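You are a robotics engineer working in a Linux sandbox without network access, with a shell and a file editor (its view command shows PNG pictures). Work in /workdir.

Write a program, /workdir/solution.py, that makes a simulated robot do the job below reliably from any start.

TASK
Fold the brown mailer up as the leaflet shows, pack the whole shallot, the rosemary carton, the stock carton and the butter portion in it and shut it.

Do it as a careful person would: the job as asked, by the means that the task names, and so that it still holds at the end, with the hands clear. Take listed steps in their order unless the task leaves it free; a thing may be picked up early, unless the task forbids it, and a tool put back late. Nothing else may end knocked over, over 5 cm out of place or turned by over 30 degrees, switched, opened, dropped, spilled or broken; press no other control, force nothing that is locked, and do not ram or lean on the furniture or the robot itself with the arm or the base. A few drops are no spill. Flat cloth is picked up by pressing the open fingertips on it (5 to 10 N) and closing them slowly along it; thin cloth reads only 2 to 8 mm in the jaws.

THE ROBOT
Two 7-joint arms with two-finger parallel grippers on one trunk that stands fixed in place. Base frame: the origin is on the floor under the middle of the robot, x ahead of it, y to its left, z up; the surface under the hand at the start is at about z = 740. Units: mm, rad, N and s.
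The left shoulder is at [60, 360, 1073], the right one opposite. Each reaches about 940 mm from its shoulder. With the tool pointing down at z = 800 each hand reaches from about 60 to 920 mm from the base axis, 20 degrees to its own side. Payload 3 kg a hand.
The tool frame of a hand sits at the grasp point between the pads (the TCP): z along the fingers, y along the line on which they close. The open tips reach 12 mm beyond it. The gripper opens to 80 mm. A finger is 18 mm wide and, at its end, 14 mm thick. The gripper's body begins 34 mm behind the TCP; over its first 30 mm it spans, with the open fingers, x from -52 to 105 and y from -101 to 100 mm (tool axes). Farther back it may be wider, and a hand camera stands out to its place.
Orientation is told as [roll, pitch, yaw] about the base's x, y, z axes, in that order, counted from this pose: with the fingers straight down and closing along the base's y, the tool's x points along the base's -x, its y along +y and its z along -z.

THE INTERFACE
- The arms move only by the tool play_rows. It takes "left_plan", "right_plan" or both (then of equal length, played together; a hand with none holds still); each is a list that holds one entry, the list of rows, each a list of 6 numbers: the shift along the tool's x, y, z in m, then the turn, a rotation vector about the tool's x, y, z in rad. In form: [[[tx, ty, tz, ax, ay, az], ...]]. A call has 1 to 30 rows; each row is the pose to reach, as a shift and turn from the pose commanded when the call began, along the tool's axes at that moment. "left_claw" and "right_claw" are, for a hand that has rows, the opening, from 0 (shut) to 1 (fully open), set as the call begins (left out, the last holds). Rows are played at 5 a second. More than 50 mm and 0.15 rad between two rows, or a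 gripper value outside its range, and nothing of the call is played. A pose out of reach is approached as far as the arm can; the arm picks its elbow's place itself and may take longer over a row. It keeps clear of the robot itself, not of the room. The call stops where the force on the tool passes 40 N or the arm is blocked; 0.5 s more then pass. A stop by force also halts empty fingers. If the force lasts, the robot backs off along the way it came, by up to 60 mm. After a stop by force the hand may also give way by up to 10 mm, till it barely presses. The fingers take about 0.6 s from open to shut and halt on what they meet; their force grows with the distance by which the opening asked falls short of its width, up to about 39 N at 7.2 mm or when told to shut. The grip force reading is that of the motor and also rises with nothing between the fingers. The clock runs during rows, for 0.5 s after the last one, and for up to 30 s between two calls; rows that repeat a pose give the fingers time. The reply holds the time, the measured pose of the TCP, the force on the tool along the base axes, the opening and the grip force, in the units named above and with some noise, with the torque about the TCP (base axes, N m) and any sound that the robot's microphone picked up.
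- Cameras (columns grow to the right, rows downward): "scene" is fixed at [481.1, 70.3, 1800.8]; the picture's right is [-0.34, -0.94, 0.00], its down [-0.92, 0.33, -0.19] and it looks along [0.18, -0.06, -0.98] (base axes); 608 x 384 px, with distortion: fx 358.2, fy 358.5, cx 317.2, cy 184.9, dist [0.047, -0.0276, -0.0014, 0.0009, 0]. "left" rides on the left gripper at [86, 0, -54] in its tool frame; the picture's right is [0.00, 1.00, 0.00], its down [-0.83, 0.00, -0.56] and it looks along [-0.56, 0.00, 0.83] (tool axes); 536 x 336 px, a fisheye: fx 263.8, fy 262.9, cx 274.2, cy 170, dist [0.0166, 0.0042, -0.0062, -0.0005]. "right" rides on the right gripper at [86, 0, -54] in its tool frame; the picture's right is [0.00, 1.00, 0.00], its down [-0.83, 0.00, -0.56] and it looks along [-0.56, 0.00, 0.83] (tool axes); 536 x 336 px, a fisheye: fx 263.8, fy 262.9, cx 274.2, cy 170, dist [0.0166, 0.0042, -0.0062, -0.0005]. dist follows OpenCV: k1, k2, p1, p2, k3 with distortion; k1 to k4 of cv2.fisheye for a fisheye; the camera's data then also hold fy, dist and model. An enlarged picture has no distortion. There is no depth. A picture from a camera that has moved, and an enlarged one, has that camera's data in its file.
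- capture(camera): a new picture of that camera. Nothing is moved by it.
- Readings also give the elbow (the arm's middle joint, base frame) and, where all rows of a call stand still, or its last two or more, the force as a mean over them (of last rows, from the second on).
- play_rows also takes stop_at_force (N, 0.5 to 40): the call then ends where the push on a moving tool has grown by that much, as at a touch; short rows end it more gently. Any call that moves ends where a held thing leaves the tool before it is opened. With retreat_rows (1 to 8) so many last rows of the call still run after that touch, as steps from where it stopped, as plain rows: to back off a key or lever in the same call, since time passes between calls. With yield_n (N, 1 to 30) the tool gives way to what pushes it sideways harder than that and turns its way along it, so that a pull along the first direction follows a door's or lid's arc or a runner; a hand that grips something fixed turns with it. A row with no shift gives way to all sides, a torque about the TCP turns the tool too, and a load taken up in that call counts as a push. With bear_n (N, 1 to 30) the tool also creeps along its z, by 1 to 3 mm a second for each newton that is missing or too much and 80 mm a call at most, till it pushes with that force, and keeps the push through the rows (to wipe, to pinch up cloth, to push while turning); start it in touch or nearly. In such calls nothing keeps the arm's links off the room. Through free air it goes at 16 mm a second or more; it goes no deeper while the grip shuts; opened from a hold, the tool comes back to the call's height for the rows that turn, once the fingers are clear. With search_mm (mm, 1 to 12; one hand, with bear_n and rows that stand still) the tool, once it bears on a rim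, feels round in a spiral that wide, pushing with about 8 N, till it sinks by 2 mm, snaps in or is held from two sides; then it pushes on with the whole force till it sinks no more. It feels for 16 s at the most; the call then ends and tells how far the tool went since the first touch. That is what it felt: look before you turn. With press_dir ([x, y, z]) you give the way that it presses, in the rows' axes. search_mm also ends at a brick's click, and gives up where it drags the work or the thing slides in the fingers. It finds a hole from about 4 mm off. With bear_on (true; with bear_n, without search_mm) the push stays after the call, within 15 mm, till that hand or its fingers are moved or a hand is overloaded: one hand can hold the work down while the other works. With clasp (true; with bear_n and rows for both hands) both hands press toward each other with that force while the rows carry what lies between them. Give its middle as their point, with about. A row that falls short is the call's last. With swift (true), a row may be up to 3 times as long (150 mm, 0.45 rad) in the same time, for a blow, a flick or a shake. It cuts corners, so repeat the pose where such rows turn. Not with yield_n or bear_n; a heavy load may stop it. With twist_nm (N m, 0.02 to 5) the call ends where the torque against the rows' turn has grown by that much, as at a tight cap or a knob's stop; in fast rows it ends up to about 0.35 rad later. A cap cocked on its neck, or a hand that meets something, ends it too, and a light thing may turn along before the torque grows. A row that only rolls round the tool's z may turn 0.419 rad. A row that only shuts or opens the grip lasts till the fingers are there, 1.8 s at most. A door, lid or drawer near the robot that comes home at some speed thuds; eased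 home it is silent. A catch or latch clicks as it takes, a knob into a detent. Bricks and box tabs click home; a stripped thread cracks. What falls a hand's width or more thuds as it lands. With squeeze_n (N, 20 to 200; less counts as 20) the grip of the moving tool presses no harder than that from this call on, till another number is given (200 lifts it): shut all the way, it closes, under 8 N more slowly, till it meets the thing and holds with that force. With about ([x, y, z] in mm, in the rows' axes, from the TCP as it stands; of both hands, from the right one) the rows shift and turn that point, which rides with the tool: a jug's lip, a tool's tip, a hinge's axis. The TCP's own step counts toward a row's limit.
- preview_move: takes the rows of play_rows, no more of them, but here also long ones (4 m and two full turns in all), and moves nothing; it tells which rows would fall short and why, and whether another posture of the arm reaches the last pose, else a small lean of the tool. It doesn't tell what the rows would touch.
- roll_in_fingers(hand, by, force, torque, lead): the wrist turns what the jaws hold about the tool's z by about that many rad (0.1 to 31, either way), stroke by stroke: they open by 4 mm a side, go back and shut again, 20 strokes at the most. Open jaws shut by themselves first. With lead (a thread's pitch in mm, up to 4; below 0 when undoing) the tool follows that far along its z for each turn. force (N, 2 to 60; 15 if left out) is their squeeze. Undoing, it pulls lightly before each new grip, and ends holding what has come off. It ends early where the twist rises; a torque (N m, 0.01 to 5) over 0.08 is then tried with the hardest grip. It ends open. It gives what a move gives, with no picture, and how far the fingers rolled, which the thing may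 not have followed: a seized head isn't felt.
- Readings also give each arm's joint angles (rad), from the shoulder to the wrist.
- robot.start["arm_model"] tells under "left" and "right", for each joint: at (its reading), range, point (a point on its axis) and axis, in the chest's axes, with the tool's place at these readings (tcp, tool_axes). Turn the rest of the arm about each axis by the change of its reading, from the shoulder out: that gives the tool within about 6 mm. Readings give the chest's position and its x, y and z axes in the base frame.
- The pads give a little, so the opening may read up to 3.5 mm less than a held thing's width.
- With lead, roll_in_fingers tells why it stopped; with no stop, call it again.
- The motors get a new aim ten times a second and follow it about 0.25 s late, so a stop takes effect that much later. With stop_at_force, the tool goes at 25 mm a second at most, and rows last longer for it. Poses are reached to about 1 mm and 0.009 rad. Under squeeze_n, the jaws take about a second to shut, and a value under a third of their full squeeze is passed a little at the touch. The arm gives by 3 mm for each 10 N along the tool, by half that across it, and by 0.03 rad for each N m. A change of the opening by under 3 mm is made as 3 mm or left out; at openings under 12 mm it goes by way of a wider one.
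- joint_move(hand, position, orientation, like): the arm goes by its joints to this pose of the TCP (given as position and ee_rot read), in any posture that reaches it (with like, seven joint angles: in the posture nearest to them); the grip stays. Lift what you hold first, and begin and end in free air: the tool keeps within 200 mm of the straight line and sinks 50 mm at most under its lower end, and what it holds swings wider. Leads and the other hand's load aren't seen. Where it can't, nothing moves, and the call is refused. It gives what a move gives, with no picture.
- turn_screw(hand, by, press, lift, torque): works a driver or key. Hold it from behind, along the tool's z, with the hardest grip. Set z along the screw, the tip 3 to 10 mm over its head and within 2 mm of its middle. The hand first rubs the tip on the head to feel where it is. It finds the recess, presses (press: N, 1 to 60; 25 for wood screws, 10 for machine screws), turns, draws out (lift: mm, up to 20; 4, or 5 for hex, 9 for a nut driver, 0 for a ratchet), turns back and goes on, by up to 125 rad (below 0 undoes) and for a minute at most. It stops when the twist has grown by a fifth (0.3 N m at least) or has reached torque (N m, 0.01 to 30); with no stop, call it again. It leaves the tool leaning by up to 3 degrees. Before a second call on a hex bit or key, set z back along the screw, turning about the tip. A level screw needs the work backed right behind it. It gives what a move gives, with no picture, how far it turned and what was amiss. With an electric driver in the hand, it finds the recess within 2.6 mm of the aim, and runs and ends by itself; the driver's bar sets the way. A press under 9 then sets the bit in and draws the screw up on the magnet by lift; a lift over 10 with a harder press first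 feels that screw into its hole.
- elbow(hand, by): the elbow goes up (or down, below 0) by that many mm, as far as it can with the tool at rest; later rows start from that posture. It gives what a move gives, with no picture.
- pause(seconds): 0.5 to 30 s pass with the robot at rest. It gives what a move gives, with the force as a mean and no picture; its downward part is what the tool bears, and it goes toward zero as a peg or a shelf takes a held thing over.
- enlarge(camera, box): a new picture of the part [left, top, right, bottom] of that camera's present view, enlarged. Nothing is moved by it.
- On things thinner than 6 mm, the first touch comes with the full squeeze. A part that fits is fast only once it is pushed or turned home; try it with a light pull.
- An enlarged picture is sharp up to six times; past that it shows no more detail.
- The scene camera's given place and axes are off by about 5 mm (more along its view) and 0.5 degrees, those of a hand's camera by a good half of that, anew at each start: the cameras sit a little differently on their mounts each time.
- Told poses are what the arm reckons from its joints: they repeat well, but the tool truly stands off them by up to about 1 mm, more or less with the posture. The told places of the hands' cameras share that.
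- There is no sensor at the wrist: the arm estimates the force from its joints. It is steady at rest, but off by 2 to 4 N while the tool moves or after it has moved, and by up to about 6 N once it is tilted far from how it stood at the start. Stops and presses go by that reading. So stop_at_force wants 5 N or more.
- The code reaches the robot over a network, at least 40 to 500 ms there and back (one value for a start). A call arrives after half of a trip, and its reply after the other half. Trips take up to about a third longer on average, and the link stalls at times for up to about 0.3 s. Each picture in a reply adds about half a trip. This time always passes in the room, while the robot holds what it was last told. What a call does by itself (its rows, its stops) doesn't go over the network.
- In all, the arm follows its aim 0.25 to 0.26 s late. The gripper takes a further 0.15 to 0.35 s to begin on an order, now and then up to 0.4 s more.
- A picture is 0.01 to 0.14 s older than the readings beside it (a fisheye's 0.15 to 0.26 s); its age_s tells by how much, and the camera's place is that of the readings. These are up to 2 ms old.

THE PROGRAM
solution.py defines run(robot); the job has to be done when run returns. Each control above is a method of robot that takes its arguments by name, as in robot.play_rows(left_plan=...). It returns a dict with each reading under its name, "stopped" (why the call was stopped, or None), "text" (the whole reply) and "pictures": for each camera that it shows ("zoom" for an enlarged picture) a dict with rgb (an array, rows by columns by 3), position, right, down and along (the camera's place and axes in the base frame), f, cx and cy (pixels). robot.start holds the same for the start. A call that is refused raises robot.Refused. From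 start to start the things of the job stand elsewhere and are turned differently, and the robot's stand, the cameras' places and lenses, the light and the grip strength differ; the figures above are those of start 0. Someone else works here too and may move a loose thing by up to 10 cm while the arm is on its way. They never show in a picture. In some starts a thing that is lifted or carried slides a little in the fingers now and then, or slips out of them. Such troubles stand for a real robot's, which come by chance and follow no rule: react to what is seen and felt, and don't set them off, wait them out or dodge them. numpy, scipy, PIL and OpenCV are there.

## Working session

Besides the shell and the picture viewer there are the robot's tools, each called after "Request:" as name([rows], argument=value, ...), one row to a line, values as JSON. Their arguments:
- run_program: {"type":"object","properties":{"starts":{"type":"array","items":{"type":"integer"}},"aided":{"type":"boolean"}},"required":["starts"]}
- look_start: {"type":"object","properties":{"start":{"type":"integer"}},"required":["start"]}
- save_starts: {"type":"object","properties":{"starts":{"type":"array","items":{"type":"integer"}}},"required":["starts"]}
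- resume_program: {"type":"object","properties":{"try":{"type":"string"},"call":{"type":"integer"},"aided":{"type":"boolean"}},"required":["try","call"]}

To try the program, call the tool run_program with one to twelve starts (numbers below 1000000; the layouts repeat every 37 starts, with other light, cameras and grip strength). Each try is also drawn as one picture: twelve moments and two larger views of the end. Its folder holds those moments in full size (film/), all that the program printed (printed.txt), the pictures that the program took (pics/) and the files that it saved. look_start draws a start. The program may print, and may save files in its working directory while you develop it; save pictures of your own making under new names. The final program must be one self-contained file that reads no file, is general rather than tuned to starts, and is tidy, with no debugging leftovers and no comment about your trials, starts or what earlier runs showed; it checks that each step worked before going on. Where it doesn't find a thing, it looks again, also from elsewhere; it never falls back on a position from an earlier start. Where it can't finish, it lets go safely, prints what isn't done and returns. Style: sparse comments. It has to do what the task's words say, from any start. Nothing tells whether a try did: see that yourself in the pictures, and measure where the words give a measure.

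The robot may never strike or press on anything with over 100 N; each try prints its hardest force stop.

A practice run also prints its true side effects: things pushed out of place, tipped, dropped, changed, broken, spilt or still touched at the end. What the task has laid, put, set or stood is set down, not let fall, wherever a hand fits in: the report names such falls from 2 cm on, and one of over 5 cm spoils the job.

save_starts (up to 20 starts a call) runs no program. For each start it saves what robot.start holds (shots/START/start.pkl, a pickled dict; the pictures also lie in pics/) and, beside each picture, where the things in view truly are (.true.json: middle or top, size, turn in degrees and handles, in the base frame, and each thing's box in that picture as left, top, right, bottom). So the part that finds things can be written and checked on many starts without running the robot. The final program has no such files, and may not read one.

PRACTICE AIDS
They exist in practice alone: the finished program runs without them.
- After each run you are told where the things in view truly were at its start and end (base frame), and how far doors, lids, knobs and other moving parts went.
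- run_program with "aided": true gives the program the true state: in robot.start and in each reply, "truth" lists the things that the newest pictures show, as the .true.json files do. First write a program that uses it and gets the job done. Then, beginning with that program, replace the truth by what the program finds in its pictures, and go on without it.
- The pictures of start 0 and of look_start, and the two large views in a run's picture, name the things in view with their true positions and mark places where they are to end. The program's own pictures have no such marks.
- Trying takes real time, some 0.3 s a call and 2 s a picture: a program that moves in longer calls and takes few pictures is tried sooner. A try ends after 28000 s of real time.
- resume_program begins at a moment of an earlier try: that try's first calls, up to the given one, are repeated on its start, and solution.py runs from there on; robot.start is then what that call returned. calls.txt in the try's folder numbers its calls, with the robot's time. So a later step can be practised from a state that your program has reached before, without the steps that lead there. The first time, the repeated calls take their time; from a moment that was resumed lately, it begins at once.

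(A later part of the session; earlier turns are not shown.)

Request:
run_program(starts=[158,166,132,133,134,135,136,137,138,139,140,141])

```text
start 158: the program ran to its end; ended at 1058 s after 577 calls; force stops 1, the hardest at 40 N; side effects: none; picture: runs/110_start158/film.png
truly, at the start (base frame, mm): brown mailer middle [422.0, -12.0, 741.0], turned -109.0 degrees; whole shallot middle [384.0, 301.0, 755.0], turned -53.0 degrees; brown mailer inside top [426.0, -13.0, 743.0], turned -109.0 degrees; rosemary carton middle [517.0, 424.0, 751.0], turned 78.0 degrees; stock carton middle [314.0, -338.0, 751.0], turned -80.0 degrees; butter portion middle [544.0, -191.0, 754.0], turned -155.0 degrees; brown mailer left inner wall middle [489.0, 186.0, 741.0], turned to 0.0 degrees (shut 90.0, open 0.0); brown mailer left wall top middle [478.0, 154.0, 741.0], turned to 0.0 degrees (shut 90.0, open 0.0); brown mailer left outer wall middle [467.0, 121.0, 741.0], turned to 0.0 degrees (shut 90.0, open 0.0); brown mailer right lid wing middle [575.0, -191.0, 741.0], turned to -0.0 degrees (shut 90.0, open 0.0); brown mailer left back ear middle [560.0, 85.0, 741.0], turned to 0.0 degrees (shut 90.0, open 0.0); brown mailer left front ear middle [372.0, 148.0, 741.0], turned to -0.0 degrees (shut 90.0, open 0.0); brown mailer right back ear middle [473.0, -173.0, 742.0], turned to 0.0 degrees (shut 90.0, open 0.0); brown mailer lid middle [611.0, -76.0, 742.0], turned to 0.0 degrees (shut 90.0, open 0.0); brown mailer tuck flap middle [702.0, -106.0, 742.0], turned to -0.0 degrees (shut 90.0, open 0.0); brown mailer left lid wing middle [652.0, 38.0, 742.0], turned to 0.0 degrees (shut 90.0, open 0.0)
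truly, at the end (base frame, mm): brown mailer middle [499.0, -4.0, 741.0], turned -90.0 degrees; brown mailer inside top [503.0, -4.0, 743.0], turned -90.0 degrees; butter portion middle [528.0, -16.0, 754.0], turned 179.0 degrees; brown mailer right wall top middle [498.0, -109.0, 805.0], turned to 79.9 degrees (shut 90.0, open 0.0); brown mailer left wall top middle [499.0, 101.0, 805.0], turned to 84.4 degrees (shut 90.0, open 0.0); purple basil seedling middle [500.0, -520.0, 791.0], turned -90.0 degrees; rosemary seedling middle [405.0, -520.0, 791.0], turned -90.0 degrees; brown mailer right outer wall middle [498.0, -113.0, 773.0], turned to 89.6 degrees (shut 90.0, open 0.0); brown mailer right lid wing middle [497.0, -100.0, 780.0], turned to 93.6 degrees (shut 90.0, open 0.0); brown mailer right inner wall middle [498.0, -105.0, 775.0], turned to 99.4 degrees (shut 90.0, open 0.0); brown mailer left outer wall middle [499.0, 104.0, 773.0], turned to 89.6 degrees (shut 90.0, open 0.0); brown mailer left lid wing middle [498.0, 91.0, 780.0], turned to 93.6 degrees (shut 90.0, open 0.0); brown mailer left inner wall middle [499.0, 97.0, 774.0], turned to 94.9 degrees (shut 90.0, open 0.0); golden thyme seedling middle [310.0, -520.0, 791.0], turned -90.0 degrees; decaf pod middle [382.0, 570.0, 762.0], turned 60.0 degrees; brown mailer lid middle [499.0, -4.0, 803.0], turned to 89.9 degrees (shut 90.0, open 0.0)
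truly, parts that move: brown mailer left inner wall turns from 90 (shut) to 0 (open) degrees: 0 at the start, 0 to 112.9 on the way, 94.9 at the end; brown mailer left wall top turns from 90 (shut) to 0 (open) degrees: 0 at the start, 0 to 98 on the way, 84.4 at the end; brown mailer left outer wall turns from 90 (shut) to 0 (open) degrees: 0 at the start, -1 to 92.9 on the way, 89.6 at the end; brown mailer right lid wing turns from 90 (shut) to 0 (open) degrees: -0 at the start, -0.1 to 158.2 on the way, 93.6 at the end; brown mailer left back ear turns from 90 (shut) to 0 (open) degrees: 0 at the start, 0 to 138.8 on the way, 89.6 at the end; brown mailer left front ear turns from 90 (shut) to 0 (open) degrees: -0 at the start, -0 to 140.5 on the way, 89.6 at the end; brown mailer right back ear turns from 90 (shut) to 0 (open) degrees: 0 at the start, 0 to 140.1 on the way, 89.6 at the end; brown mailer lid turns from 90 (shut) to 0 (open) degrees: 0 at the start, -0.9 to 89.9 on the way, 89.9 at the end
Trouble: the hand met something beside the butter
Trouble: stopped in row 3 (left hand): the held thing left the tool; the commanded pose is now the measured one
The mailer is folded, packed and shut.

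start 166: the program ran to its end; ended at 1004 s after 506 calls; force stops 1, the hardest at 40 N; side effects: none; picture: runs/110_start166/film.png
truly, at the start (base frame, mm): brown mailer middle [464.0, -53.0, 741.0], turned -81.0 degrees; whole shallot middle [444.0, 306.0, 755.0], turned 143.0 degrees; brown mailer inside top [468.0, -53.0, 743.0], turned -81.0 degrees; rosemary carton middle [630.0, 212.0, 751.0], turned 19.0 degrees; stock carton middle [461.0, -459.0, 751.0], turned 16.0 degrees; butter portion middle [557.0, -395.0, 751.0], turned 78.0 degrees; brown mailer left outer wall middle [441.0, 85.0, 741.0], turned to 0.0 degrees (shut 90.0, open 0.0); brown mailer left wall top middle [436.0, 119.0, 741.0], turned to 0.0 degrees (shut 90.0, open 0.0); brown mailer left back ear middle [540.0, 97.0, 741.0], turned to 0.0 degrees (shut 90.0, open 0.0); brown mailer left inner wall middle [430.0, 153.0, 741.0], turned to 0.0 degrees (shut 90.0, open 0.0); brown mailer right inner wall middle [499.0, -260.0, 741.0], turned to 0.0 degrees (shut 90.0, open 0.0); brown mailer right wall top middle [493.0, -226.0, 741.0], turned to 0.0 degrees (shut 90.0, open 0.0); brown mailer left front ear middle [344.0, 64.0, 741.0], turned to -0.0 degrees (shut 90.0, open 0.0); brown mailer back wall middle [564.0, -37.0, 741.0], turned to -0.0 degrees (shut 90.0, open 0.0); brown mailer right outer wall middle [487.0, -192.0, 741.0], turned to 0.0 degrees (shut 90.0, open 0.0); brown mailer left lid wing middle [643.0, 99.0, 741.0], turned to 0.0 degrees (shut 90.0, open 0.0)
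truly, at the end (base frame, mm): brown mailer middle [480.0, 0.0, 741.0], turned -93.0 degrees; whole shallot middle [446.0, -5.0, 758.0], turned -149.0 degrees; brown mailer inside top [484.0, 0.0, 743.0], turned -93.0 degrees; rosemary carton middle [488.0, 47.0, 754.0], turned -3.0 degrees; stock carton middle [468.0, -53.0, 754.0], turned -2.0 degrees; decaf pod middle [432.0, 470.0, 762.0], turned 60.0 degrees; brown mailer right wall top middle [475.0, -105.0, 805.0], turned to 84.3 degrees (shut 90.0, open 0.0); brown mailer left wall top middle [484.0, 105.0, 805.0], turned to 79.8 degrees (shut 90.0, open 0.0); dark roast pod middle [350.0, 470.0, 762.0], turned -40.0 degrees; brown mailer right outer wall middle [475.0, -108.0, 773.0], turned to 89.6 degrees (shut 90.0, open 0.0); brown mailer left outer wall middle [484.0, 109.0, 773.0], turned to 89.7 degrees (shut 90.0, open 0.0); brown mailer right lid wing middle [474.0, -96.0, 780.0], turned to 90.5 degrees (shut 90.0, open 0.0); brown mailer left front ear middle [446.0, 107.0, 772.0], turned to 89.6 degrees (shut 90.0, open 0.0); brown mailer right inner wall middle [475.0, -101.0, 774.0], turned to 95.0 degrees (shut 90.0, open 0.0); brown mailer left lid wing middle [483.0, 96.0, 780.0], turned to 94.2 degrees (shut 90.0, open 0.0); brown mailer left inner wall middle [484.0, 102.0, 775.0], turned to 99.5 degrees (shut 90.0, open 0.0)
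truly, parts that move: brown mailer left outer wall turns from 90 (shut) to 0 (open) degrees: 0 at the start, 0 to 90.4 on the way, 89.7 at the end; brown mailer left wall top turns from 90 (shut) to 0 (open) degrees: 0 at the start, -0.2 to 98.6 on the way, 79.8 at the end; brown mailer left back ear turns from 90 (shut) to 0 (open) degrees: 0 at the start, 0 to 142.6 on the way, 89.6 at the end; brown mailer left inner wall turns from 90 (shut) to 0 (open) degrees: 0 at the start, -0.1 to 117.8 on the way, 99.5 at the end; brown mailer right inner wall turns from 90 (shut) to 0 (open) degrees: 0 at the start, 0 to 116.8 on the way, 95 at the end; brown mailer right wall top turns from 90 (shut) to 0 (open) degrees: 0 at the start, 0 to 97.7 on the way, 84.3 at the end; brown mailer left front ear turns from 90 (shut) to 0 (open) degrees: -0 at the start, -0 to 142.5 on the way, 89.6 at the end; brown mailer back wall turns from 90 (shut) to 0 (open) degrees: -0 at the start, -0 to 136.6 on the way, 91 at the end
The mailer is folded, packed and shut.

start 132: the program ran to its end; ended at 1156 s after 521 calls; force stops 3, the hardest at 40 N; side effects: none; picture: runs/110_start132/film.png
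truly, at the start (base frame, mm): brown mailer middle [570.0, 67.0, 742.0], turned -17.0 degrees; whole shallot middle [605.0, 475.0, 755.0], turned 114.0 degrees; brown mailer inside top [571.0, 71.0, 743.0], turned -17.0 degrees; rosemary carton middle [372.0, 355.0, 751.0], turned 10.0 degrees; stock carton middle [520.0, -283.0, 751.0], turned 51.0 degrees; butter portion middle [641.0, -306.0, 751.0], turned 61.0 degrees; brown mailer left lid wing middle [514.0, 295.0, 742.0], turned to 0.0 degrees (shut 90.0, open 0.0); brown mailer left back ear middle [469.0, 202.0, 742.0], turned to -0.0 degrees (shut 90.0, open 0.0); brown mailer lid middle [628.0, 258.0, 742.0], turned to -0.0 degrees (shut 90.0, open 0.0); brown mailer back wall middle [600.0, 164.0, 742.0], turned to 0.0 degrees (shut 90.0, open 0.0); brown mailer tuck flap middle [656.0, 349.0, 742.0], turned to 0.0 degrees (shut 90.0, open 0.0); brown mailer left outer wall middle [436.0, 108.0, 742.0], turned to 0.0 degrees (shut 90.0, open 0.0); brown mailer right front ear middle [671.0, -67.0, 742.0], turned to -0.0 degrees (shut 90.0, open 0.0); brown mailer left wall top middle [403.0, 118.0, 742.0], turned to -0.0 degrees (shut 90.0, open 0.0); brown mailer left inner wall middle [370.0, 128.0, 742.0], turned to -0.0 degrees (shut 90.0, open 0.0); brown mailer right lid wing middle [744.0, 225.0, 742.0], turned to 0.0 degrees (shut 90.0, open 0.0)
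truly, at the end (base frame, mm): brown mailer middle [486.0, 9.0, 741.0], turned -88.0 degrees; brown mailer inside top [490.0, 9.0, 743.0], turned -88.0 degrees; rosemary carton middle [492.0, 58.0, 754.0], turned 2.0 degrees; stock carton middle [479.0, -44.0, 754.0], turned 2.0 degrees; butter portion middle [515.0, -1.0, 754.0], turned 2.0 degrees; brown mailer left wall top middle [484.0, 114.0, 805.0], turned to 84.7 degrees (shut 90.0, open 0.0); rosemary seedling middle [455.0, -520.0, 791.0], turned -90.0 degrees; brown mailer right wall top middle [489.0, -96.0, 805.0], turned to 79.6 degrees (shut 90.0, open 0.0); purple basil seedling middle [550.0, -520.0, 791.0], turned -90.0 degrees; brown mailer left outer wall middle [484.0, 118.0, 773.0], turned to 89.6 degrees (shut 90.0, open 0.0); brown mailer left lid wing middle [483.0, 105.0, 780.0], turned to 94.1 degrees (shut 90.0, open 0.0); brown mailer left inner wall middle [484.0, 111.0, 774.0], turned to 94.6 degrees (shut 90.0, open 0.0); brown mailer left front ear middle [445.0, 113.0, 772.0], turned to 89.6 degrees (shut 90.0, open 0.0); brown mailer left back ear middle [521.0, 115.0, 771.0], turned to 89.6 degrees (shut 90.0, open 0.0); golden thyme seedling middle [360.0, -520.0, 791.0], turned -90.0 degrees; brown mailer right outer wall middle [489.0, -99.0, 773.0], turned to 89.7 degrees (shut 90.0, open 0.0)
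truly, parts that move: brown mailer left lid wing turns from 90 (shut) to 0 (open) degrees: 0 at the start, 0 to 158.3 on the way, 94.1 at the end; brown mailer left back ear turns from 90 (shut) to 0 (open) degrees: -0 at the start, -0 to 138.1 on the way, 89.6 at the end; brown mailer lid turns from 90 (shut) to 0 (open) degrees: -0 at the start, -1.3 to 89.7 on the way, 89.6 at the end; brown mailer back wall turns from 90 (shut) to 0 (open) degrees: 0 at the start, 0 to 136.7 on the way, 91.1 at the end; brown mailer tuck flap turns from 90 (shut) to 0 (open) degrees: 0 at the start, -0.1 to 111.6 on the way, 90 at the end; brown mailer left outer wall turns from 90 (shut) to 0 (open) degrees: 0 at the start, -1 to 93.1 on the way, 89.6 at the end; brown mailer right front ear turns from 90 (shut) to 0 (open) degrees: -0 at the start, -0 to 139.8 on the way, 89.6 at the end; brown mailer left wall top turns from 90 (shut) to 0 (open) degrees: -0 at the start, -0.1 to 98.3 on the way, 84.7 at the end
The mailer is folded, packed and shut.

start 133: the program ran to its end; ended at 1127 s after 523 calls; force stops 0; side effects: none; picture: runs/110_start133/film.png
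truly, at the start (base frame, mm): brown mailer middle [538.0, 86.0, 742.0], turned -166.0 degrees; whole shallot middle [754.0, 356.0, 755.0], turned 163.0 degrees; brown mailer inside top [539.0, 82.0, 743.0], turned -166.0 degrees; rosemary carton middle [560.0, 335.0, 751.0], turned 119.0 degrees; stock carton middle [597.0, -291.0, 751.0], turned -16.0 degrees; butter portion middle [421.0, -283.0, 751.0], turned -74.0 degrees; brown mailer left front ear middle [646.0, 215.0, 742.0], turned to -0.0 degrees (shut 90.0, open 0.0); brown mailer tuck flap middle [611.0, -200.0, 741.0], turned to 0.0 degrees (shut 90.0, open 0.0); brown mailer front wall middle [514.0, 183.0, 742.0], turned to -0.0 degrees (shut 90.0, open 0.0); brown mailer lid middle [587.0, -108.0, 742.0], turned to -0.0 degrees (shut 90.0, open 0.0); brown mailer right lid wing middle [471.0, -139.0, 742.0], turned to 0.0 degrees (shut 90.0, open 0.0); brown mailer left outer wall middle [674.0, 120.0, 742.0], turned to -0.0 degrees (shut 90.0, open 0.0); brown mailer left wall top middle [708.0, 129.0, 742.0], turned to -0.0 degrees (shut 90.0, open 0.0); brown mailer left inner wall middle [741.0, 137.0, 742.0], turned to -0.0 degrees (shut 90.0, open 0.0); brown mailer left lid wing middle [705.0, -80.0, 742.0], turned to 0.0 degrees (shut 90.0, open 0.0); decaf pod middle [532.0, 570.0, 762.0], turned 60.0 degrees
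truly, at the end (base frame, mm): brown mailer middle [492.0, -7.0, 741.0], turned -90.0 degrees; whole shallot middle [457.0, -11.0, 758.0], turned -148.0 degrees; brown mailer inside top [496.0, -7.0, 743.0], turned -90.0 degrees; rosemary carton middle [499.0, 42.0, 754.0], turned 180.0 degrees; stock carton middle [482.0, -60.0, 754.0], turned 0.0 degrees; butter portion middle [520.0, -19.0, 754.0], turned 0.0 degrees; brown mailer right wall top middle [491.0, -112.0, 804.0], turned to 90.6 degrees (shut 90.0, open 0.0); golden thyme seedling middle [460.0, -520.0, 791.0], turned -90.0 degrees; brown mailer left wall top middle [493.0, 99.0, 805.0], turned to 81.1 degrees (shut 90.0, open 0.0); rosemary seedling middle [555.0, -520.0, 791.0], turned -90.0 degrees; brown mailer right outer wall middle [491.0, -115.0, 773.0], turned to 89.6 degrees (shut 90.0, open 0.0); brown mailer right front ear middle [453.0, -111.0, 772.0], turned to 89.6 degrees (shut 90.0, open 0.0); brown mailer right lid wing middle [490.0, -102.0, 780.0], turned to 94.1 degrees (shut 90.0, open 0.0); brown mailer right inner wall middle [491.0, -108.0, 773.0], turned to 88.7 degrees (shut 90.0, open 0.0); brown mailer right back ear middle [529.0, -112.0, 771.0], turned to 89.6 degrees (shut 90.0, open 0.0); brown mailer left outer wall middle [493.0, 102.0, 773.0], turned to 89.6 degrees (shut 90.0, open 0.0)
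truly, parts that move: brown mailer left front ear turns from 90 (shut) to 0 (open) degrees: -0 at the start, -0 to 138 on the way, 89.6 at the end; brown mailer tuck flap turns from 90 (shut) to 0 (open) degrees: 0 at the start, -0.1 to 112.5 on the way, 90.3 at the end; brown mailer front wall turns from 90 (shut) to 0 (open) degrees: -0 at the start, -0 to 126.5 on the way, 89.1 at the end; brown mailer lid turns from 90 (shut) to 0 (open) degrees: -0 at the start, -1.7 to 89.3 on the way, 89.3 at the end; brown mailer right lid wing turns from 90 (shut) to 0 (open) degrees: 0 at the start, 0 to 158.8 on the way, 94.1 at the end; brown mailer left outer wall turns from 90 (shut) to 0 (open) degrees: -0 at the start, -0.2 to 90.4 on the way, 89.6 at the end; brown mailer left wall top turns from 90 (shut) to 0 (open) degrees: -0 at the start, -0.1 to 98.7 on the way, 81.1 at the end; brown mailer left inner wall turns from 90 (shut) to 0 (open) degrees: -0 at the start, -0 to 113.1 on the way, 98.2 at the end
Trouble: stopped in row 11 (left hand): the held thing left the tool; the commanded pose is now the measured one
The mailer is folded, packed and shut.

start 134: the program ran to its end; ended at 1484 s after 773 calls; force stops 22, the hardest at 57 N; side effects: none; picture: runs/110_start134/film.png
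truly, at the start (base frame, mm): brown mailer middle [419.0, -19.0, 742.0], turned -134.0 degrees; whole shallot middle [255.0, 222.0, 755.0], turned -165.0 degrees; brown mailer inside top [422.0, -21.0, 743.0], turned -134.0 degrees; rosemary carton middle [521.0, 341.0, 751.0], turned -73.0 degrees; stock carton middle [448.0, -366.0, 751.0], turned 109.0 degrees; butter portion middle [338.0, -264.0, 751.0], turned -122.0 degrees; brown mailer right lid wing middle [482.0, -245.0, 742.0], turned to 0.0 degrees (shut 90.0, open 0.0); brown mailer right back ear middle [397.0, -185.0, 742.0], turned to -0.0 degrees (shut 90.0, open 0.0); brown mailer lid middle [564.0, -156.0, 742.0], turned to -0.0 degrees (shut 90.0, open 0.0); brown mailer back wall middle [492.0, -88.0, 742.0], turned to 0.0 degrees (shut 90.0, open 0.0); brown mailer tuck flap middle [633.0, -222.0, 742.0], turned to 0.0 degrees (shut 90.0, open 0.0); brown mailer right outer wall middle [323.0, -120.0, 742.0], turned to 0.0 degrees (shut 90.0, open 0.0); brown mailer left inner wall middle [564.0, 133.0, 742.0], turned to -0.0 degrees (shut 90.0, open 0.0); brown mailer right wall top middle [299.0, -145.0, 742.0], turned to -0.0 degrees (shut 90.0, open 0.0); brown mailer left wall top middle [540.0, 108.0, 742.0], turned to -0.0 degrees (shut 90.0, open 0.0); brown mailer left front ear middle [441.0, 148.0, 742.0], turned to -0.0 degrees (shut 90.0, open 0.0)
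truly, at the end (base frame, mm): brown mailer middle [514.0, 8.0, 741.0], turned -114.0 degrees; whole shallot middle [471.0, 12.0, 758.0], turned -166.0 degrees; brown mailer inside top [518.0, 6.0, 743.0], turned -114.0 degrees; rosemary carton middle [534.0, 51.0, 754.0], turned -23.0 degrees; stock carton middle [479.0, -39.0, 754.0], turned 156.0 degrees; butter portion middle [532.0, -16.0, 754.0], turned 156.0 degrees; brown mailer right lid wing middle [508.0, -94.0, 870.0], turned to 94.3 degrees (shut 90.0, open 0.0); brown mailer left lid wing middle [592.0, 88.0, 870.0], turned to 68.7 degrees (shut 90.0, open 0.0); brown mailer right wall top middle [471.0, -88.0, 805.0], turned to 81.9 degrees (shut 90.0, open 0.0); brown mailer left wall top middle [557.0, 104.0, 804.0], turned to 91.5 degrees (shut 90.0, open 0.0); brown mailer right back ear middle [506.0, -104.0, 772.0], turned to 89.6 degrees (shut 90.0, open 0.0); brown mailer tuck flap middle [536.0, -2.0, 946.0], turned to 64.9 degrees (shut 90.0, open 0.0); decaf pod middle [382.0, 520.0, 762.0], turned 60.0 degrees; brown mailer right outer wall middle [469.0, -91.0, 773.0], turned to 89.6 degrees (shut 90.0, open 0.0); brown mailer left outer wall middle [559.0, 107.0, 773.0], turned to 89.6 degrees (shut 90.0, open 0.0); brown mailer right inner wall middle [472.0, -84.0, 774.0], turned to 97.4 degrees (shut 90.0, open 0.0)
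truly, parts that move: brown mailer right lid wing turns from 90 (shut) to 0 (open) degrees: 0 at the start, -0.4 to 160.4 on the way, 94.3 at the end; brown mailer right back ear turns from 90 (shut) to 0 (open) degrees: -0 at the start, -0 to 144.4 on the way, 89.6 at the end; brown mailer lid turns from 90 (shut) to 0 (open) degrees: -0 at the start, -3.7 to 25.2 on the way, 9 at the end; brown mailer back wall turns from 90 (shut) to 0 (open) degrees: 0 at the start, 0 to 136.6 on the way, 91.2 at the end; brown mailer tuck flap turns from 90 (shut) to 0 (open) degrees: 0 at the start, -0.3 to 135.4 on the way, 64.9 at the end; brown mailer right outer wall turns from 90 (shut) to 0 (open) degrees: 0 at the start, 0 to 90.4 on the way, 89.6 at the end; brown mailer left inner wall turns from 90 (shut) to 0 (open) degrees: -0 at the start, -0 to 112.6 on the way, 87.9 at the end; brown mailer right wall top turns from 90 (shut) to 0 (open) degrees: -0 at the start, -0.2 to 98.6 on the way, 81.9 at the end
Trouble: nothing was felt where it was seen
Trouble: the mailer has moved
Trouble: the mailer has moved
Trouble: the mailer has moved
Trouble: stopped in row 9 (right hand): the force on the tool passed its limit at 40 N (the readings are from after the stop); the commanded pose is now the measured one
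Trouble: stopped in row 9 (left hand): the force on the tool passed its limit at 43 N (the readings are from after the stop); the commanded pose is now the measured one
Trouble: stopped in row 9 (left hand): the force on the tool passed its limit at 44 N (the readings are from after the stop); the commanded pose is now the measured one
Trouble: stopped in row 10 (left hand): the force on the tool passed its limit at 45 N (the readings are from after the stop); the commanded pose is now the measured one
Trouble: stopped in row 11 (left hand): the force on the tool passed its limit at 42 N (the readings are from after the stop); the commanded pose is now the measured one
Trouble: stopped in row 11 (left hand): the force on the tool passed its limit at 42 N (the readings are from after the stop); the commanded pose is now the measured one
Not done: shut the lid

start 135: the program ran to its end; ended at 1059 s after 495 calls; force stops 0; side effects: none; picture: runs/110_start135/film.png
truly, at the start (base frame, mm): brown mailer middle [538.0, 38.0, 741.0], turned -119.0 degrees; whole shallot middle [712.0, 310.0, 755.0], turned 14.0 degrees; brown mailer inside top [542.0, 36.0, 743.0], turned -119.0 degrees; rosemary carton middle [635.0, 459.0, 751.0], turned 149.0 degrees; stock carton middle [435.0, -378.0, 751.0], turned 147.0 degrees; butter portion middle [643.0, -262.0, 751.0], turned 92.0 degrees; brown mailer right lid wing middle [657.0, -165.0, 741.0], turned to 0.0 degrees (shut 90.0, open 0.0); brown mailer right back ear middle [560.0, -129.0, 741.0], turned to 0.0 degrees (shut 90.0, open 0.0); brown mailer left front ear middle [517.0, 205.0, 741.0], turned to -0.0 degrees (shut 90.0, open 0.0); brown mailer right inner wall middle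 [438.0, -146.0, 741.0], turned to 0.0 degrees (shut 90.0, open 0.0); brown mailer right wall top middle [455.0, -116.0, 741.0], turned to 0.0 degrees (shut 90.0, open 0.0); brown mailer right outer wall middle [471.0, -85.0, 741.0], turned to 0.0 degrees (shut 90.0, open 0.0); brown mailer left outer wall middle [606.0, 160.0, 741.0], turned to 0.0 degrees (shut 90.0, open 0.0); brown mailer left wall top middle [622.0, 191.0, 741.0], turned to 0.0 degrees (shut 90.0, open 0.0); brown mailer left inner wall middle [639.0, 221.0, 741.0], turned to 0.0 degrees (shut 90.0, open 0.0); brown mailer lid middle [713.0, -58.0, 741.0], turned to -0.0 degrees (shut 90.0, open 0.0)
truly, at the end (base frame, mm): brown mailer middle [496.0, -8.0, 741.0], turned -94.0 degrees; whole shallot middle [465.0, -11.0, 758.0], turned 33.0 degrees; brown mailer inside top [500.0, -9.0, 743.0], turned -94.0 degrees; butter portion middle [525.0, -23.0, 754.0], turned 176.0 degrees; brown mailer right wall top middle [490.0, -113.0, 805.0], turned to 82.5 degrees (shut 90.0, open 0.0); rosemary seedling middle [505.0, -520.0, 791.0], turned -90.0 degrees; brown mailer left wall top middle [503.0, 97.0, 805.0], turned to 81.3 degrees (shut 90.0, open 0.0); golden thyme seedling middle [410.0, -520.0, 791.0], turned -90.0 degrees; brown mailer right outer wall middle [490.0, -117.0, 773.0], turned to 89.6 degrees (shut 90.0, open 0.0); brown mailer right lid wing middle [489.0, -104.0, 781.0], turned to 93.3 degrees (shut 90.0, open 0.0); brown mailer right inner wall middle [490.0, -110.0, 774.0], turned to 96.8 degrees (shut 90.0, open 0.0); brown mailer right front ear middle [452.0, -111.0, 772.0], turned to 89.6 degrees (shut 90.0, open 0.0); brown mailer right back ear middle [527.0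, -116.0, 771.0], turned to 89.6 degrees (shut 90.0, open 0.0); brown mailer left front ear middle [465.0, 99.0, 772.0], turned to 89.6 degrees (shut 90.0, open 0.0); brown mailer left outer wall middle [503.0, 100.0, 773.0], turned to 89.6 degrees (shut 90.0, open 0.0); purple basil seedling middle [600.0, -520.0, 791.0], turned -90.0 degrees
truly, parts that move: brown mailer right lid wing turns from 90 (shut) to 0 (open) degrees: 0 at the start, -0.1 to 157.4 on the way, 93.3 at the end; brown mailer right back ear turns from 90 (shut) to 0 (open) degrees: 0 at the start, 0 to 137.5 on the way, 89.6 at the end; brown mailer left front ear turns from 90 (shut) to 0 (open) degrees: -0 at the start, -0 to 139.9 on the way, 89.6 at the end; brown mailer right inner wall turns from 90 (shut) to 0 (open) degrees: 0 at the start, 0 to 110.8 on the way, 96.8 at the end; brown mailer right wall top turns from 90 (shut) to 0 (open) degrees: 0 at the start, 0 to 98.7 on the way, 82.5 at the end; brown mailer right outer wall turns from 90 (shut) to 0 (open) degrees: 0 at the start, -0.8 to 93.1 on the way, 89.6 at the end; brown mailer left outer wall turns from 90 (shut) to 0 (open) degrees: 0 at the start, 0 to 90.4 on the way, 89.6 at the end; brown mailer left wall top turns from 90 (shut) to 0 (open) degrees: 0 at the start, 0 to 98.8 on the way, 81.3 at the end
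The mailer is folded, packed and shut.

start 136: the program ran to its end; ended at 1041 s after 505 calls; force stops 0; side effects: none; picture: runs/110_start136/film.png
truly, at the start (base frame, mm): brown mailer middle [544.0, -101.0, 741.0], turned -63.0 degrees; whole shallot middle [574.0, 166.0, 755.0], turned 127.0 degrees; brown mailer inside top [548.0, -99.0, 743.0], turned -63.0 degrees; rosemary carton middle [451.0, 316.0, 751.0], turned 110.0 degrees; stock carton middle [779.0, -409.0, 751.0], turned -48.0 degrees; butter portion middle [804.0, -287.0, 751.0], turned 70.0 degrees; brown mailer left back ear middle [570.0, 66.0, 741.0], turned to 0.0 degrees (shut 90.0, open 0.0); brown mailer left inner wall middle [448.0, 85.0, 741.0], turned to 0.0 degrees (shut 90.0, open 0.0); brown mailer left wall top middle [464.0, 55.0, 741.0], turned to 0.0 degrees (shut 90.0, open 0.0); brown mailer left outer wall middle [480.0, 24.0, 741.0], turned to 0.0 degrees (shut 90.0, open 0.0); brown mailer right front ear middle [519.0, -267.0, 741.0], turned to -0.0 degrees (shut 90.0, open 0.0); brown mailer left lid wing middle [668.0, 99.0, 741.0], turned to 0.0 degrees (shut 90.0, open 0.0); brown mailer right outer wall middle [609.0, -225.0, 741.0], turned to 0.0 degrees (shut 90.0, open 0.0); brown mailer right wall top middle [625.0, -256.0, 741.0], turned to 0.0 degrees (shut 90.0, open 0.0); brown mailer front wall middle [455.0, -147.0, 741.0], turned to 0.0 degrees (shut 90.0, open 0.0); brown mailer right inner wall middle [641.0, -286.0, 741.0], turned to 0.0 degrees (shut 90.0, open 0.0)
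truly, at the end (base frame, mm): brown mailer middle [495.0, -9.0, 741.0], turned -93.0 degrees; whole shallot middle [461.0, -14.0, 758.0], turned -151.0 degrees; brown mailer inside top [499.0, -9.0, 743.0], turned -93.0 degrees; rosemary carton middle [504.0, 40.0, 754.0], turned 177.0 degrees; stock carton middle [481.0, -63.0, 754.0], turned -3.0 degrees; butter portion middle [523.0, -23.0, 754.0], turned -3.0 degrees; dark roast pod middle [450.0, 470.0, 762.0], turned -40.0 degrees; brown mailer right wall top middle [489.0, -114.0, 805.0], turned to 82.1 degrees (shut 90.0, open 0.0); decaf pod middle [532.0, 470.0, 762.0], turned 60.0 degrees; brown mailer left wall top middle [500.0, 96.0, 805.0], turned to 79.7 degrees (shut 90.0, open 0.0); brown mailer right outer wall middle [489.0, -117.0, 773.0], turned to 89.6 degrees (shut 90.0, open 0.0); brown mailer right lid wing middle [488.0, -104.0, 780.0], turned to 94.4 degrees (shut 90.0, open 0.0); brown mailer right inner wall middle [489.0, -110.0, 774.0], turned to 97.2 degrees (shut 90.0, open 0.0); brown mailer right back ear middle [526.0, -116.0, 771.0], turned to 89.6 degrees (shut 90.0, open 0.0); brown mailer left outer wall middle [500.0, 99.0, 773.0], turned to 89.7 degrees (shut 90.0, open 0.0); brown mailer left front ear middle [462.0, 98.0, 772.0], turned to 89.6 degrees (shut 90.0, open 0.0)
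truly, parts that move: brown mailer left back ear turns from 90 (shut) to 0 (open) degrees: 0 at the start, 0 to 141.4 on the way, 89.6 at the end; brown mailer left inner wall turns from 90 (shut) to 0 (open) degrees: 0 at the start, 0 to 118.3 on the way, 99.6 at the end; brown mailer left wall top turns from 90 (shut) to 0 (open) degrees: 0 at the start, -0.1 to 98.5 on the way, 79.7 at the end; brown mailer left outer wall turns from 90 (shut) to 0 (open) degrees: 0 at the start, -0.1 to 90.4 on the way, 89.7 at the end; brown mailer right front ear turns from 90 (shut) to 0 (open) degrees: -0 at the start, -0 to 139.4 on the way, 89.6 at the end; brown mailer left lid wing turns from 90 (shut) to 0 (open) degrees: 0 at the start, 0 to 159.6 on the way, 94.4 at the end; brown mailer right outer wall turns from 90 (shut) to 0 (open) degrees: 0 at the start, -0.4 to 93.8 on the way, 89.6 at the end; brown mailer right wall top turns from 90 (shut) to 0 (open) degrees: 0 at the start, -0.1 to 98 on the way, 82.1 at the end
The mailer is folded, packed and shut.

start 137: the program ran to its end; ended at 992 s after 507 calls; force stops 0; side effects: none; picture: runs/110_start137/film.png
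truly, at the start (base frame, mm): brown mailer middle [446.0, -56.0, 741.0], turned -83.0 degrees; whole shallot middle [645.0, 196.0, 755.0], turned -150.0 degrees; brown mailer inside top [450.0, -56.0, 743.0], turned -83.0 degrees; rosemary carton middle [459.0, 318.0, 751.0], turned 149.0 degrees; stock carton middle [481.0, -471.0, 751.0], turned -78.0 degrees; butter portion middle [577.0, -324.0, 751.0], turned 28.0 degrees; brown mailer left lid wing middle [631.0, 89.0, 741.0], turned to 0.0 degrees (shut 90.0, open 0.0); brown mailer left back ear middle [528.0, 91.0, 741.0], turned to 0.0 degrees (shut 90.0, open 0.0); brown mailer right inner wall middle [473.0, -264.0, 741.0], turned to 0.0 degrees (shut 90.0, open 0.0); brown mailer right wall top middle [468.0, -230.0, 741.0], turned to 0.0 degrees (shut 90.0, open 0.0); brown mailer right outer wall middle [464.0, -195.0, 741.0], turned to 0.0 degrees (shut 90.0, open 0.0); brown mailer right back ear middle [562.0, -179.0, 741.0], turned to 0.0 degrees (shut 90.0, open 0.0); brown mailer right front ear middle [365.0, -204.0, 741.0], turned to -0.0 degrees (shut 90.0, open 0.0); brown mailer left inner wall middle [420.0, 151.0, 741.0], turned to 0.0 degrees (shut 90.0, open 0.0); brown mailer left wall top middle [424.0, 117.0, 741.0], turned to 0.0 degrees (shut 90.0, open 0.0); brown mailer lid middle [644.0, -31.0, 741.0], turned to -0.0 degrees (shut 90.0, open 0.0)
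truly, at the end (base frame, mm): brown mailer middle [489.0, 0.0, 741.0], turned -91.0 degrees; whole shallot middle [454.0, -6.0, 758.0], turned -144.0 degrees; brown mailer inside top [493.0, -1.0, 743.0], turned -91.0 degrees; rosemary carton middle [496.0, 49.0, 754.0], turned 179.0 degrees; butter portion middle [516.0, -13.0, 754.0], turned -2.0 degrees; decaf pod middle [432.0, 470.0, 762.0], turned 60.0 degrees; brown mailer right wall top middle [487.0, -106.0, 805.0], turned to 87.0 degrees (shut 90.0, open 0.0); brown mailer left wall top middle [491.0, 105.0, 805.0], turned to 80.4 degrees (shut 90.0, open 0.0); dark roast pod middle [350.0, 470.0, 762.0], turned -40.0 degrees; brown mailer right outer wall middle [487.0, -109.0, 773.0], turned to 89.6 degrees (shut 90.0, open 0.0); brown mailer left outer wall middle [491.0, 108.0, 773.0], turned to 89.6 degrees (shut 90.0, open 0.0); brown mailer right lid wing middle [486.0, -96.0, 780.0], turned to 92.4 degrees (shut 90.0, open 0.0); brown mailer right front ear middle [449.0, -105.0, 772.0], turned to 89.6 degrees (shut 90.0, open 0.0); brown mailer left front ear middle [452.0, 105.0, 772.0], turned to 89.6 degrees (shut 90.0, open 0.0); brown mailer right inner wall middle [487.0, -102.0, 774.0], turned to 92.3 degrees (shut 90.0, open 0.0); brown mailer left lid wing middle [489.0, 95.0, 780.0], turned to 93.5 degrees (shut 90.0, open 0.0)
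truly, parts that move: brown mailer left lid wing turns from 90 (shut) to 0 (open) degrees: 0 at the start, 0 to 157.9 on the way, 93.5 at the end; brown mailer left back ear turns from 90 (shut) to 0 (open) degrees: 0 at the start, 0 to 139.7 on the way, 89.6 at the end; brown mailer right inner wall turns from 90 (shut) to 0 (open) degrees: 0 at the start, 0 to 110.4 on the way, 92.3 at the end; brown mailer right wall top turns from 90 (shut) to 0 (open) degrees: 0 at the start, 0 to 98.4 on the way, 87 at the end; brown mailer right outer wall turns from 90 (shut) to 0 (open) degrees: 0 at the start, -1 to 93.5 on the way, 89.6 at the end; brown mailer right back ear turns from 90 (shut) to 0 (open) degrees: 0 at the start, 0 to 140.5 on the way, 89.6 at the end; brown mailer right front ear turns from 90 (shut) to 0 (open) degrees: -0 at the start, -0 to 141.9 on the way, 89.6 at the end; brown mailer left inner wall turns from 90 (shut) to 0 (open) degrees: 0 at the start, -0.1 to 110.8 on the way, 98.9 at the end
The mailer is folded, packed and shut.

start 138: the program ran to its end; ended at 1165 s after 520 calls; force stops 0; side effects: none; picture: runs/110_start138/film.png
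truly, at the start (base frame, mm): brown mailer middle [537.0, -21.0, 741.0], turned -101.0 degrees; whole shallot middle [718.0, 158.0, 755.0], turned -140.0 degrees; brown mailer inside top [541.0, -22.0, 743.0], turned -101.0 degrees; rosemary carton middle [445.0, 303.0, 751.0], turned -95.0 degrees; stock carton middle [566.0, -346.0, 751.0], turned 30.0 degrees; butter portion middle [390.0, -274.0, 751.0], turned 157.0 degrees; brown mailer left wall top middle [572.0, 150.0, 741.0], turned to 0.0 degrees (shut 90.0, open 0.0); brown mailer left inner wall middle [579.0, 184.0, 741.0], turned to 0.0 degrees (shut 90.0, open 0.0); brown mailer left front ear middle [467.0, 132.0, 741.0], turned to -0.0 degrees (shut 90.0, open 0.0); brown mailer left outer wall middle [565.0, 116.0, 741.0], turned to 0.0 degrees (shut 90.0, open 0.0); brown mailer right back ear middle [607.0, -174.0, 741.0], turned to 0.0 degrees (shut 90.0, open 0.0); brown mailer right wall top middle [502.0, -193.0, 741.0], turned to 0.0 degrees (shut 90.0, open 0.0); brown mailer right inner wall middle [496.0, -226.0, 741.0], turned to 0.0 degrees (shut 90.0, open 0.0); brown mailer right outer wall middle [509.0, -158.0, 741.0], turned to 0.0 degrees (shut 90.0, open 0.0); brown mailer left back ear middle [661.0, 93.0, 741.0], turned to 0.0 degrees (shut 90.0, open 0.0); brown mailer right lid wing middle [711.0, -179.0, 741.0], turned to 0.0 degrees (shut 90.0, open 0.0)
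truly, at the end (base frame, mm): brown mailer middle [490.0, -3.0, 741.0], turned -91.0 degrees; whole shallot middle [456.0, -9.0, 758.0], turned -148.0 degrees; brown mailer inside top [494.0, -3.0, 743.0], turned -91.0 degrees; rosemary carton middle [497.0, 46.0, 754.0], turned 180.0 degrees; butter portion middle [519.0, -15.0, 754.0], turned 179.0 degrees; brown mailer right wall top middle [488.0, -108.0, 804.0], turned to 90.9 degrees (shut 90.0, open 0.0); brown mailer left wall top middle [491.0, 102.0, 805.0], turned to 80.9 degrees (shut 90.0, open 0.0); decaf pod middle [482.0, 520.0, 762.0], turned 60.0 degrees; brown mailer right outer wall middle [488.0, -112.0, 773.0], turned to 89.6 degrees (shut 90.0, open 0.0); brown mailer left outer wall middle [491.0, 105.0, 773.0], turned to 89.6 degrees (shut 90.0, open 0.0); brown mailer right front ear middle [450.0, -108.0, 772.0], turned to 89.6 degrees (shut 90.0, open 0.0); brown mailer right lid wing middle [487.0, -98.0, 780.0], turned to 94.0 degrees (shut 90.0, open 0.0); brown mailer right inner wall middle [489.0, -105.0, 773.0], turned to 88.4 degrees (shut 90.0, open 0.0); brown mailer left front ear middle [453.0, 102.0, 772.0], turned to 89.6 degrees (shut 90.0, open 0.0); dark roast pod middle [400.0, 520.0, 762.0], turned -40.0 degrees; brown mailer left inner wall middle [491.0, 98.0, 775.0], turned to 98.3 degrees (shut 90.0, open 0.0)
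truly, parts that move: brown mailer left wall top turns from 90 (shut) to 0 (open) degrees: 0 at the start, -0.1 to 98.4 on the way, 80.9 at the end; brown mailer left inner wall turns from 90 (shut) to 0 (open) degrees: 0 at the start, 0 to 111.6 on the way, 98.3 at the end; brown mailer left front ear turns from 90 (shut) to 0 (open) degrees: -0 at the start, -0 to 137.3 on the way, 89.6 at the end; brown mailer left outer wall turns from 90 (shut) to 0 (open) degrees: 0 at the start, 0 to 90.4 on the way, 89.6 at the end; brown mailer right back ear turns from 90 (shut) to 0 (open) degrees: 0 at the start, 0 to 138.1 on the way, 89.6 at the end; brown mailer right wall top turns from 90 (shut) to 0 (open) degrees: 0 at the start, 0 to 97.9 on the way, 90.9 at the end; brown mailer right inner wall turns from 90 (shut) to 0 (open) degrees: 0 at the start, 0 to 111.6 on the way, 88.4 at the end; brown mailer right outer wall turns from 90 (shut) to 0 (open) degrees: 0 at the start, -0.6 to 93.1 on the way, 89.6 at the end
Trouble: joint_move was refused: it found no way there; nothing moved
The mailer is folded, packed and shut.

start 139: the program ran to its end; ended at 988 s after 517 calls; force stops 0; side effects: none; picture: runs/110_start139/film.png
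truly, at the start (base frame, mm): brown mailer middle [508.0, -31.0, 742.0], turned -113.0 degrees; whole shallot middle [465.0, 226.0, 755.0], turned 80.0 degrees; brown mailer inside top [512.0, -33.0, 743.0], turned -113.0 degrees; rosemary carton middle [554.0, 317.0, 751.0], turned -22.0 degrees; stock carton middle [558.0, -284.0, 751.0], turned -25.0 degrees; butter portion middle [498.0, -375.0, 751.0], turned -151.0 degrees; brown mailer right wall top middle [441.0, -193.0, 742.0], turned to -0.0 degrees (shut 90.0, open 0.0); brown mailer right outer wall middle [455.0, -160.0, 742.0], turned to 0.0 degrees (shut 90.0, open 0.0); brown mailer right inner wall middle [428.0, -224.0, 742.0], turned to -0.0 degrees (shut 90.0, open 0.0); brown mailer right back ear middle [548.0, -195.0, 742.0], turned to -0.0 degrees (shut 90.0, open 0.0); brown mailer left inner wall middle [589.0, 162.0, 742.0], turned to -0.0 degrees (shut 90.0, open 0.0); brown mailer left wall top middle [575.0, 130.0, 742.0], turned to -0.0 degrees (shut 90.0, open 0.0); brown mailer left outer wall middle [562.0, 98.0, 742.0], turned to 0.0 degrees (shut 90.0, open 0.0); brown mailer left front ear middle [469.0, 133.0, 742.0], turned to -0.0 degrees (shut 90.0, open 0.0); brown mailer right front ear middle [364.0, -119.0, 742.0], turned to -0.0 degrees (shut 90.0, open 0.0); brown mailer right lid wing middle [648.0, -220.0, 742.0], turned to 0.0 degrees (shut 90.0, open 0.0)
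truly, at the end (base frame, mm): brown mailer middle [498.0, -3.0, 741.0], turned -91.0 degrees; whole shallot middle [468.0, -3.0, 758.0], turned 35.0 degrees; brown mailer inside top [502.0, -3.0, 743.0], turned -91.0 degrees; rosemary carton middle [505.0, 46.0, 754.0], turned -1.0 degrees; butter portion middle [526.0, -15.0, 754.0], turned 179.0 degrees; decaf pod middle [482.0, 470.0, 762.0], turned 60.0 degrees; brown mailer right wall top middle [496.0, -108.0, 804.0], turned to 91.6 degrees (shut 90.0, open 0.0); dark roast pod middle [400.0, 470.0, 762.0], turned -40.0 degrees; brown mailer left wall top middle [500.0, 102.0, 805.0], turned to 80.3 degrees (shut 90.0, open 0.0); brown mailer right outer wall middle [496.0, -111.0, 773.0], turned to 89.6 degrees (shut 90.0, open 0.0); brown mailer right front ear middle [457.0, -107.0, 772.0], turned to 89.6 degrees (shut 90.0, open 0.0); brown mailer right lid wing middle [495.0, -98.0, 780.0], turned to 93.8 degrees (shut 90.0, open 0.0); brown mailer left outer wall middle [500.0, 106.0, 773.0], turned to 89.6 degrees (shut 90.0, open 0.0); brown mailer right inner wall middle [496.0, -104.0, 773.0], turned to 87.8 degrees (shut 90.0, open 0.0); brown mailer left front ear middle [462.0, 103.0, 772.0], turned to 89.6 degrees (shut 90.0, open 0.0); brown mailer left lid wing middle [499.0, 93.0, 780.0], turned to 93.1 degrees (shut 90.0, open 0.0)
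truly, parts that move: brown mailer right wall top turns from 90 (shut) to 0 (open) degrees: -0 at the start, -0 to 97.9 on the way, 91.6 at the end; brown mailer right outer wall turns from 90 (shut) to 0 (open) degrees: 0 at the start, -1.2 to 93.9 on the way, 89.6 at the end; brown mailer right inner wall turns from 90 (shut) to 0 (open) degrees: -0 at the start, -0 to 115.9 on the way, 87.8 at the end; brown mailer right back ear turns from 90 (shut) to 0 (open) degrees: -0 at the start, -0 to 139.4 on the way, 89.6 at the end; brown mailer left inner wall turns from 90 (shut) to 0 (open) degrees: -0 at the start, -0.1 to 113.4 on the way, 99 at the end; brown mailer left wall top turns from 90 (shut) to 0 (open) degrees: -0 at the start, -0.1 to 98.5 on the way, 80.3 at the end; brown mailer left outer wall turns from 90 (shut) to 0 (open) degrees: 0 at the start, 0 to 90.4 on the way, 89.6 at the end; brown mailer left front ear turns from 90 (shut) to 0 (open) degrees: -0 at the start, -0 to 138.4 on the way, 89.6 at the end
The mailer is folded, packed and shut.

start 140: the program ran to its end; ended at 977 s after 495 calls; force stops 0; side effects: none; picture: runs/110_start140/film.png
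truly, at the start (base frame, mm): brown mailer middle [565.0, 45.0, 742.0], turned 146.0 degrees; whole shallot middle [443.0, 341.0, 755.0], turned -61.0 degrees; brown mailer inside top [563.0, 42.0, 743.0], turned 146.0 degrees; rosemary carton middle [677.0, 371.0, 751.0], turned -120.0 degrees; stock carton middle [703.0, -375.0, 751.0], turned 165.0 degrees; butter portion middle [532.0, -355.0, 751.0], turned -60.0 degrees; brown mailer right front ear middle [507.0, 203.0, 742.0], turned to -0.0 degrees (shut 90.0, open 0.0); brown mailer left lid wing middle [553.0, -189.0, 742.0], turned to 0.0 degrees (shut 90.0, open 0.0); brown mailer lid middle [454.0, -121.0, 742.0], turned to -0.0 degrees (shut 90.0, open 0.0); brown mailer left back ear middle [623.0, -113.0, 742.0], turned to -0.0 degrees (shut 90.0, open 0.0); brown mailer front wall middle [621.0, 128.0, 742.0], turned to -0.0 degrees (shut 90.0, open 0.0); brown mailer back wall middle [509.0, -39.0, 742.0], turned to 0.0 degrees (shut 90.0, open 0.0); brown mailer right outer wall middle [449.0, 123.0, 742.0], turned to 0.0 degrees (shut 90.0, open 0.0); brown mailer tuck flap middle [401.0, -200.0, 742.0], turned to 0.0 degrees (shut 90.0, open 0.0); brown mailer right wall top middle [420.0, 142.0, 742.0], turned to -0.0 degrees (shut 90.0, open 0.0); brown mailer right inner wall middle [391.0, 161.0, 742.0], turned to -0.0 degrees (shut 90.0, open 0.0)
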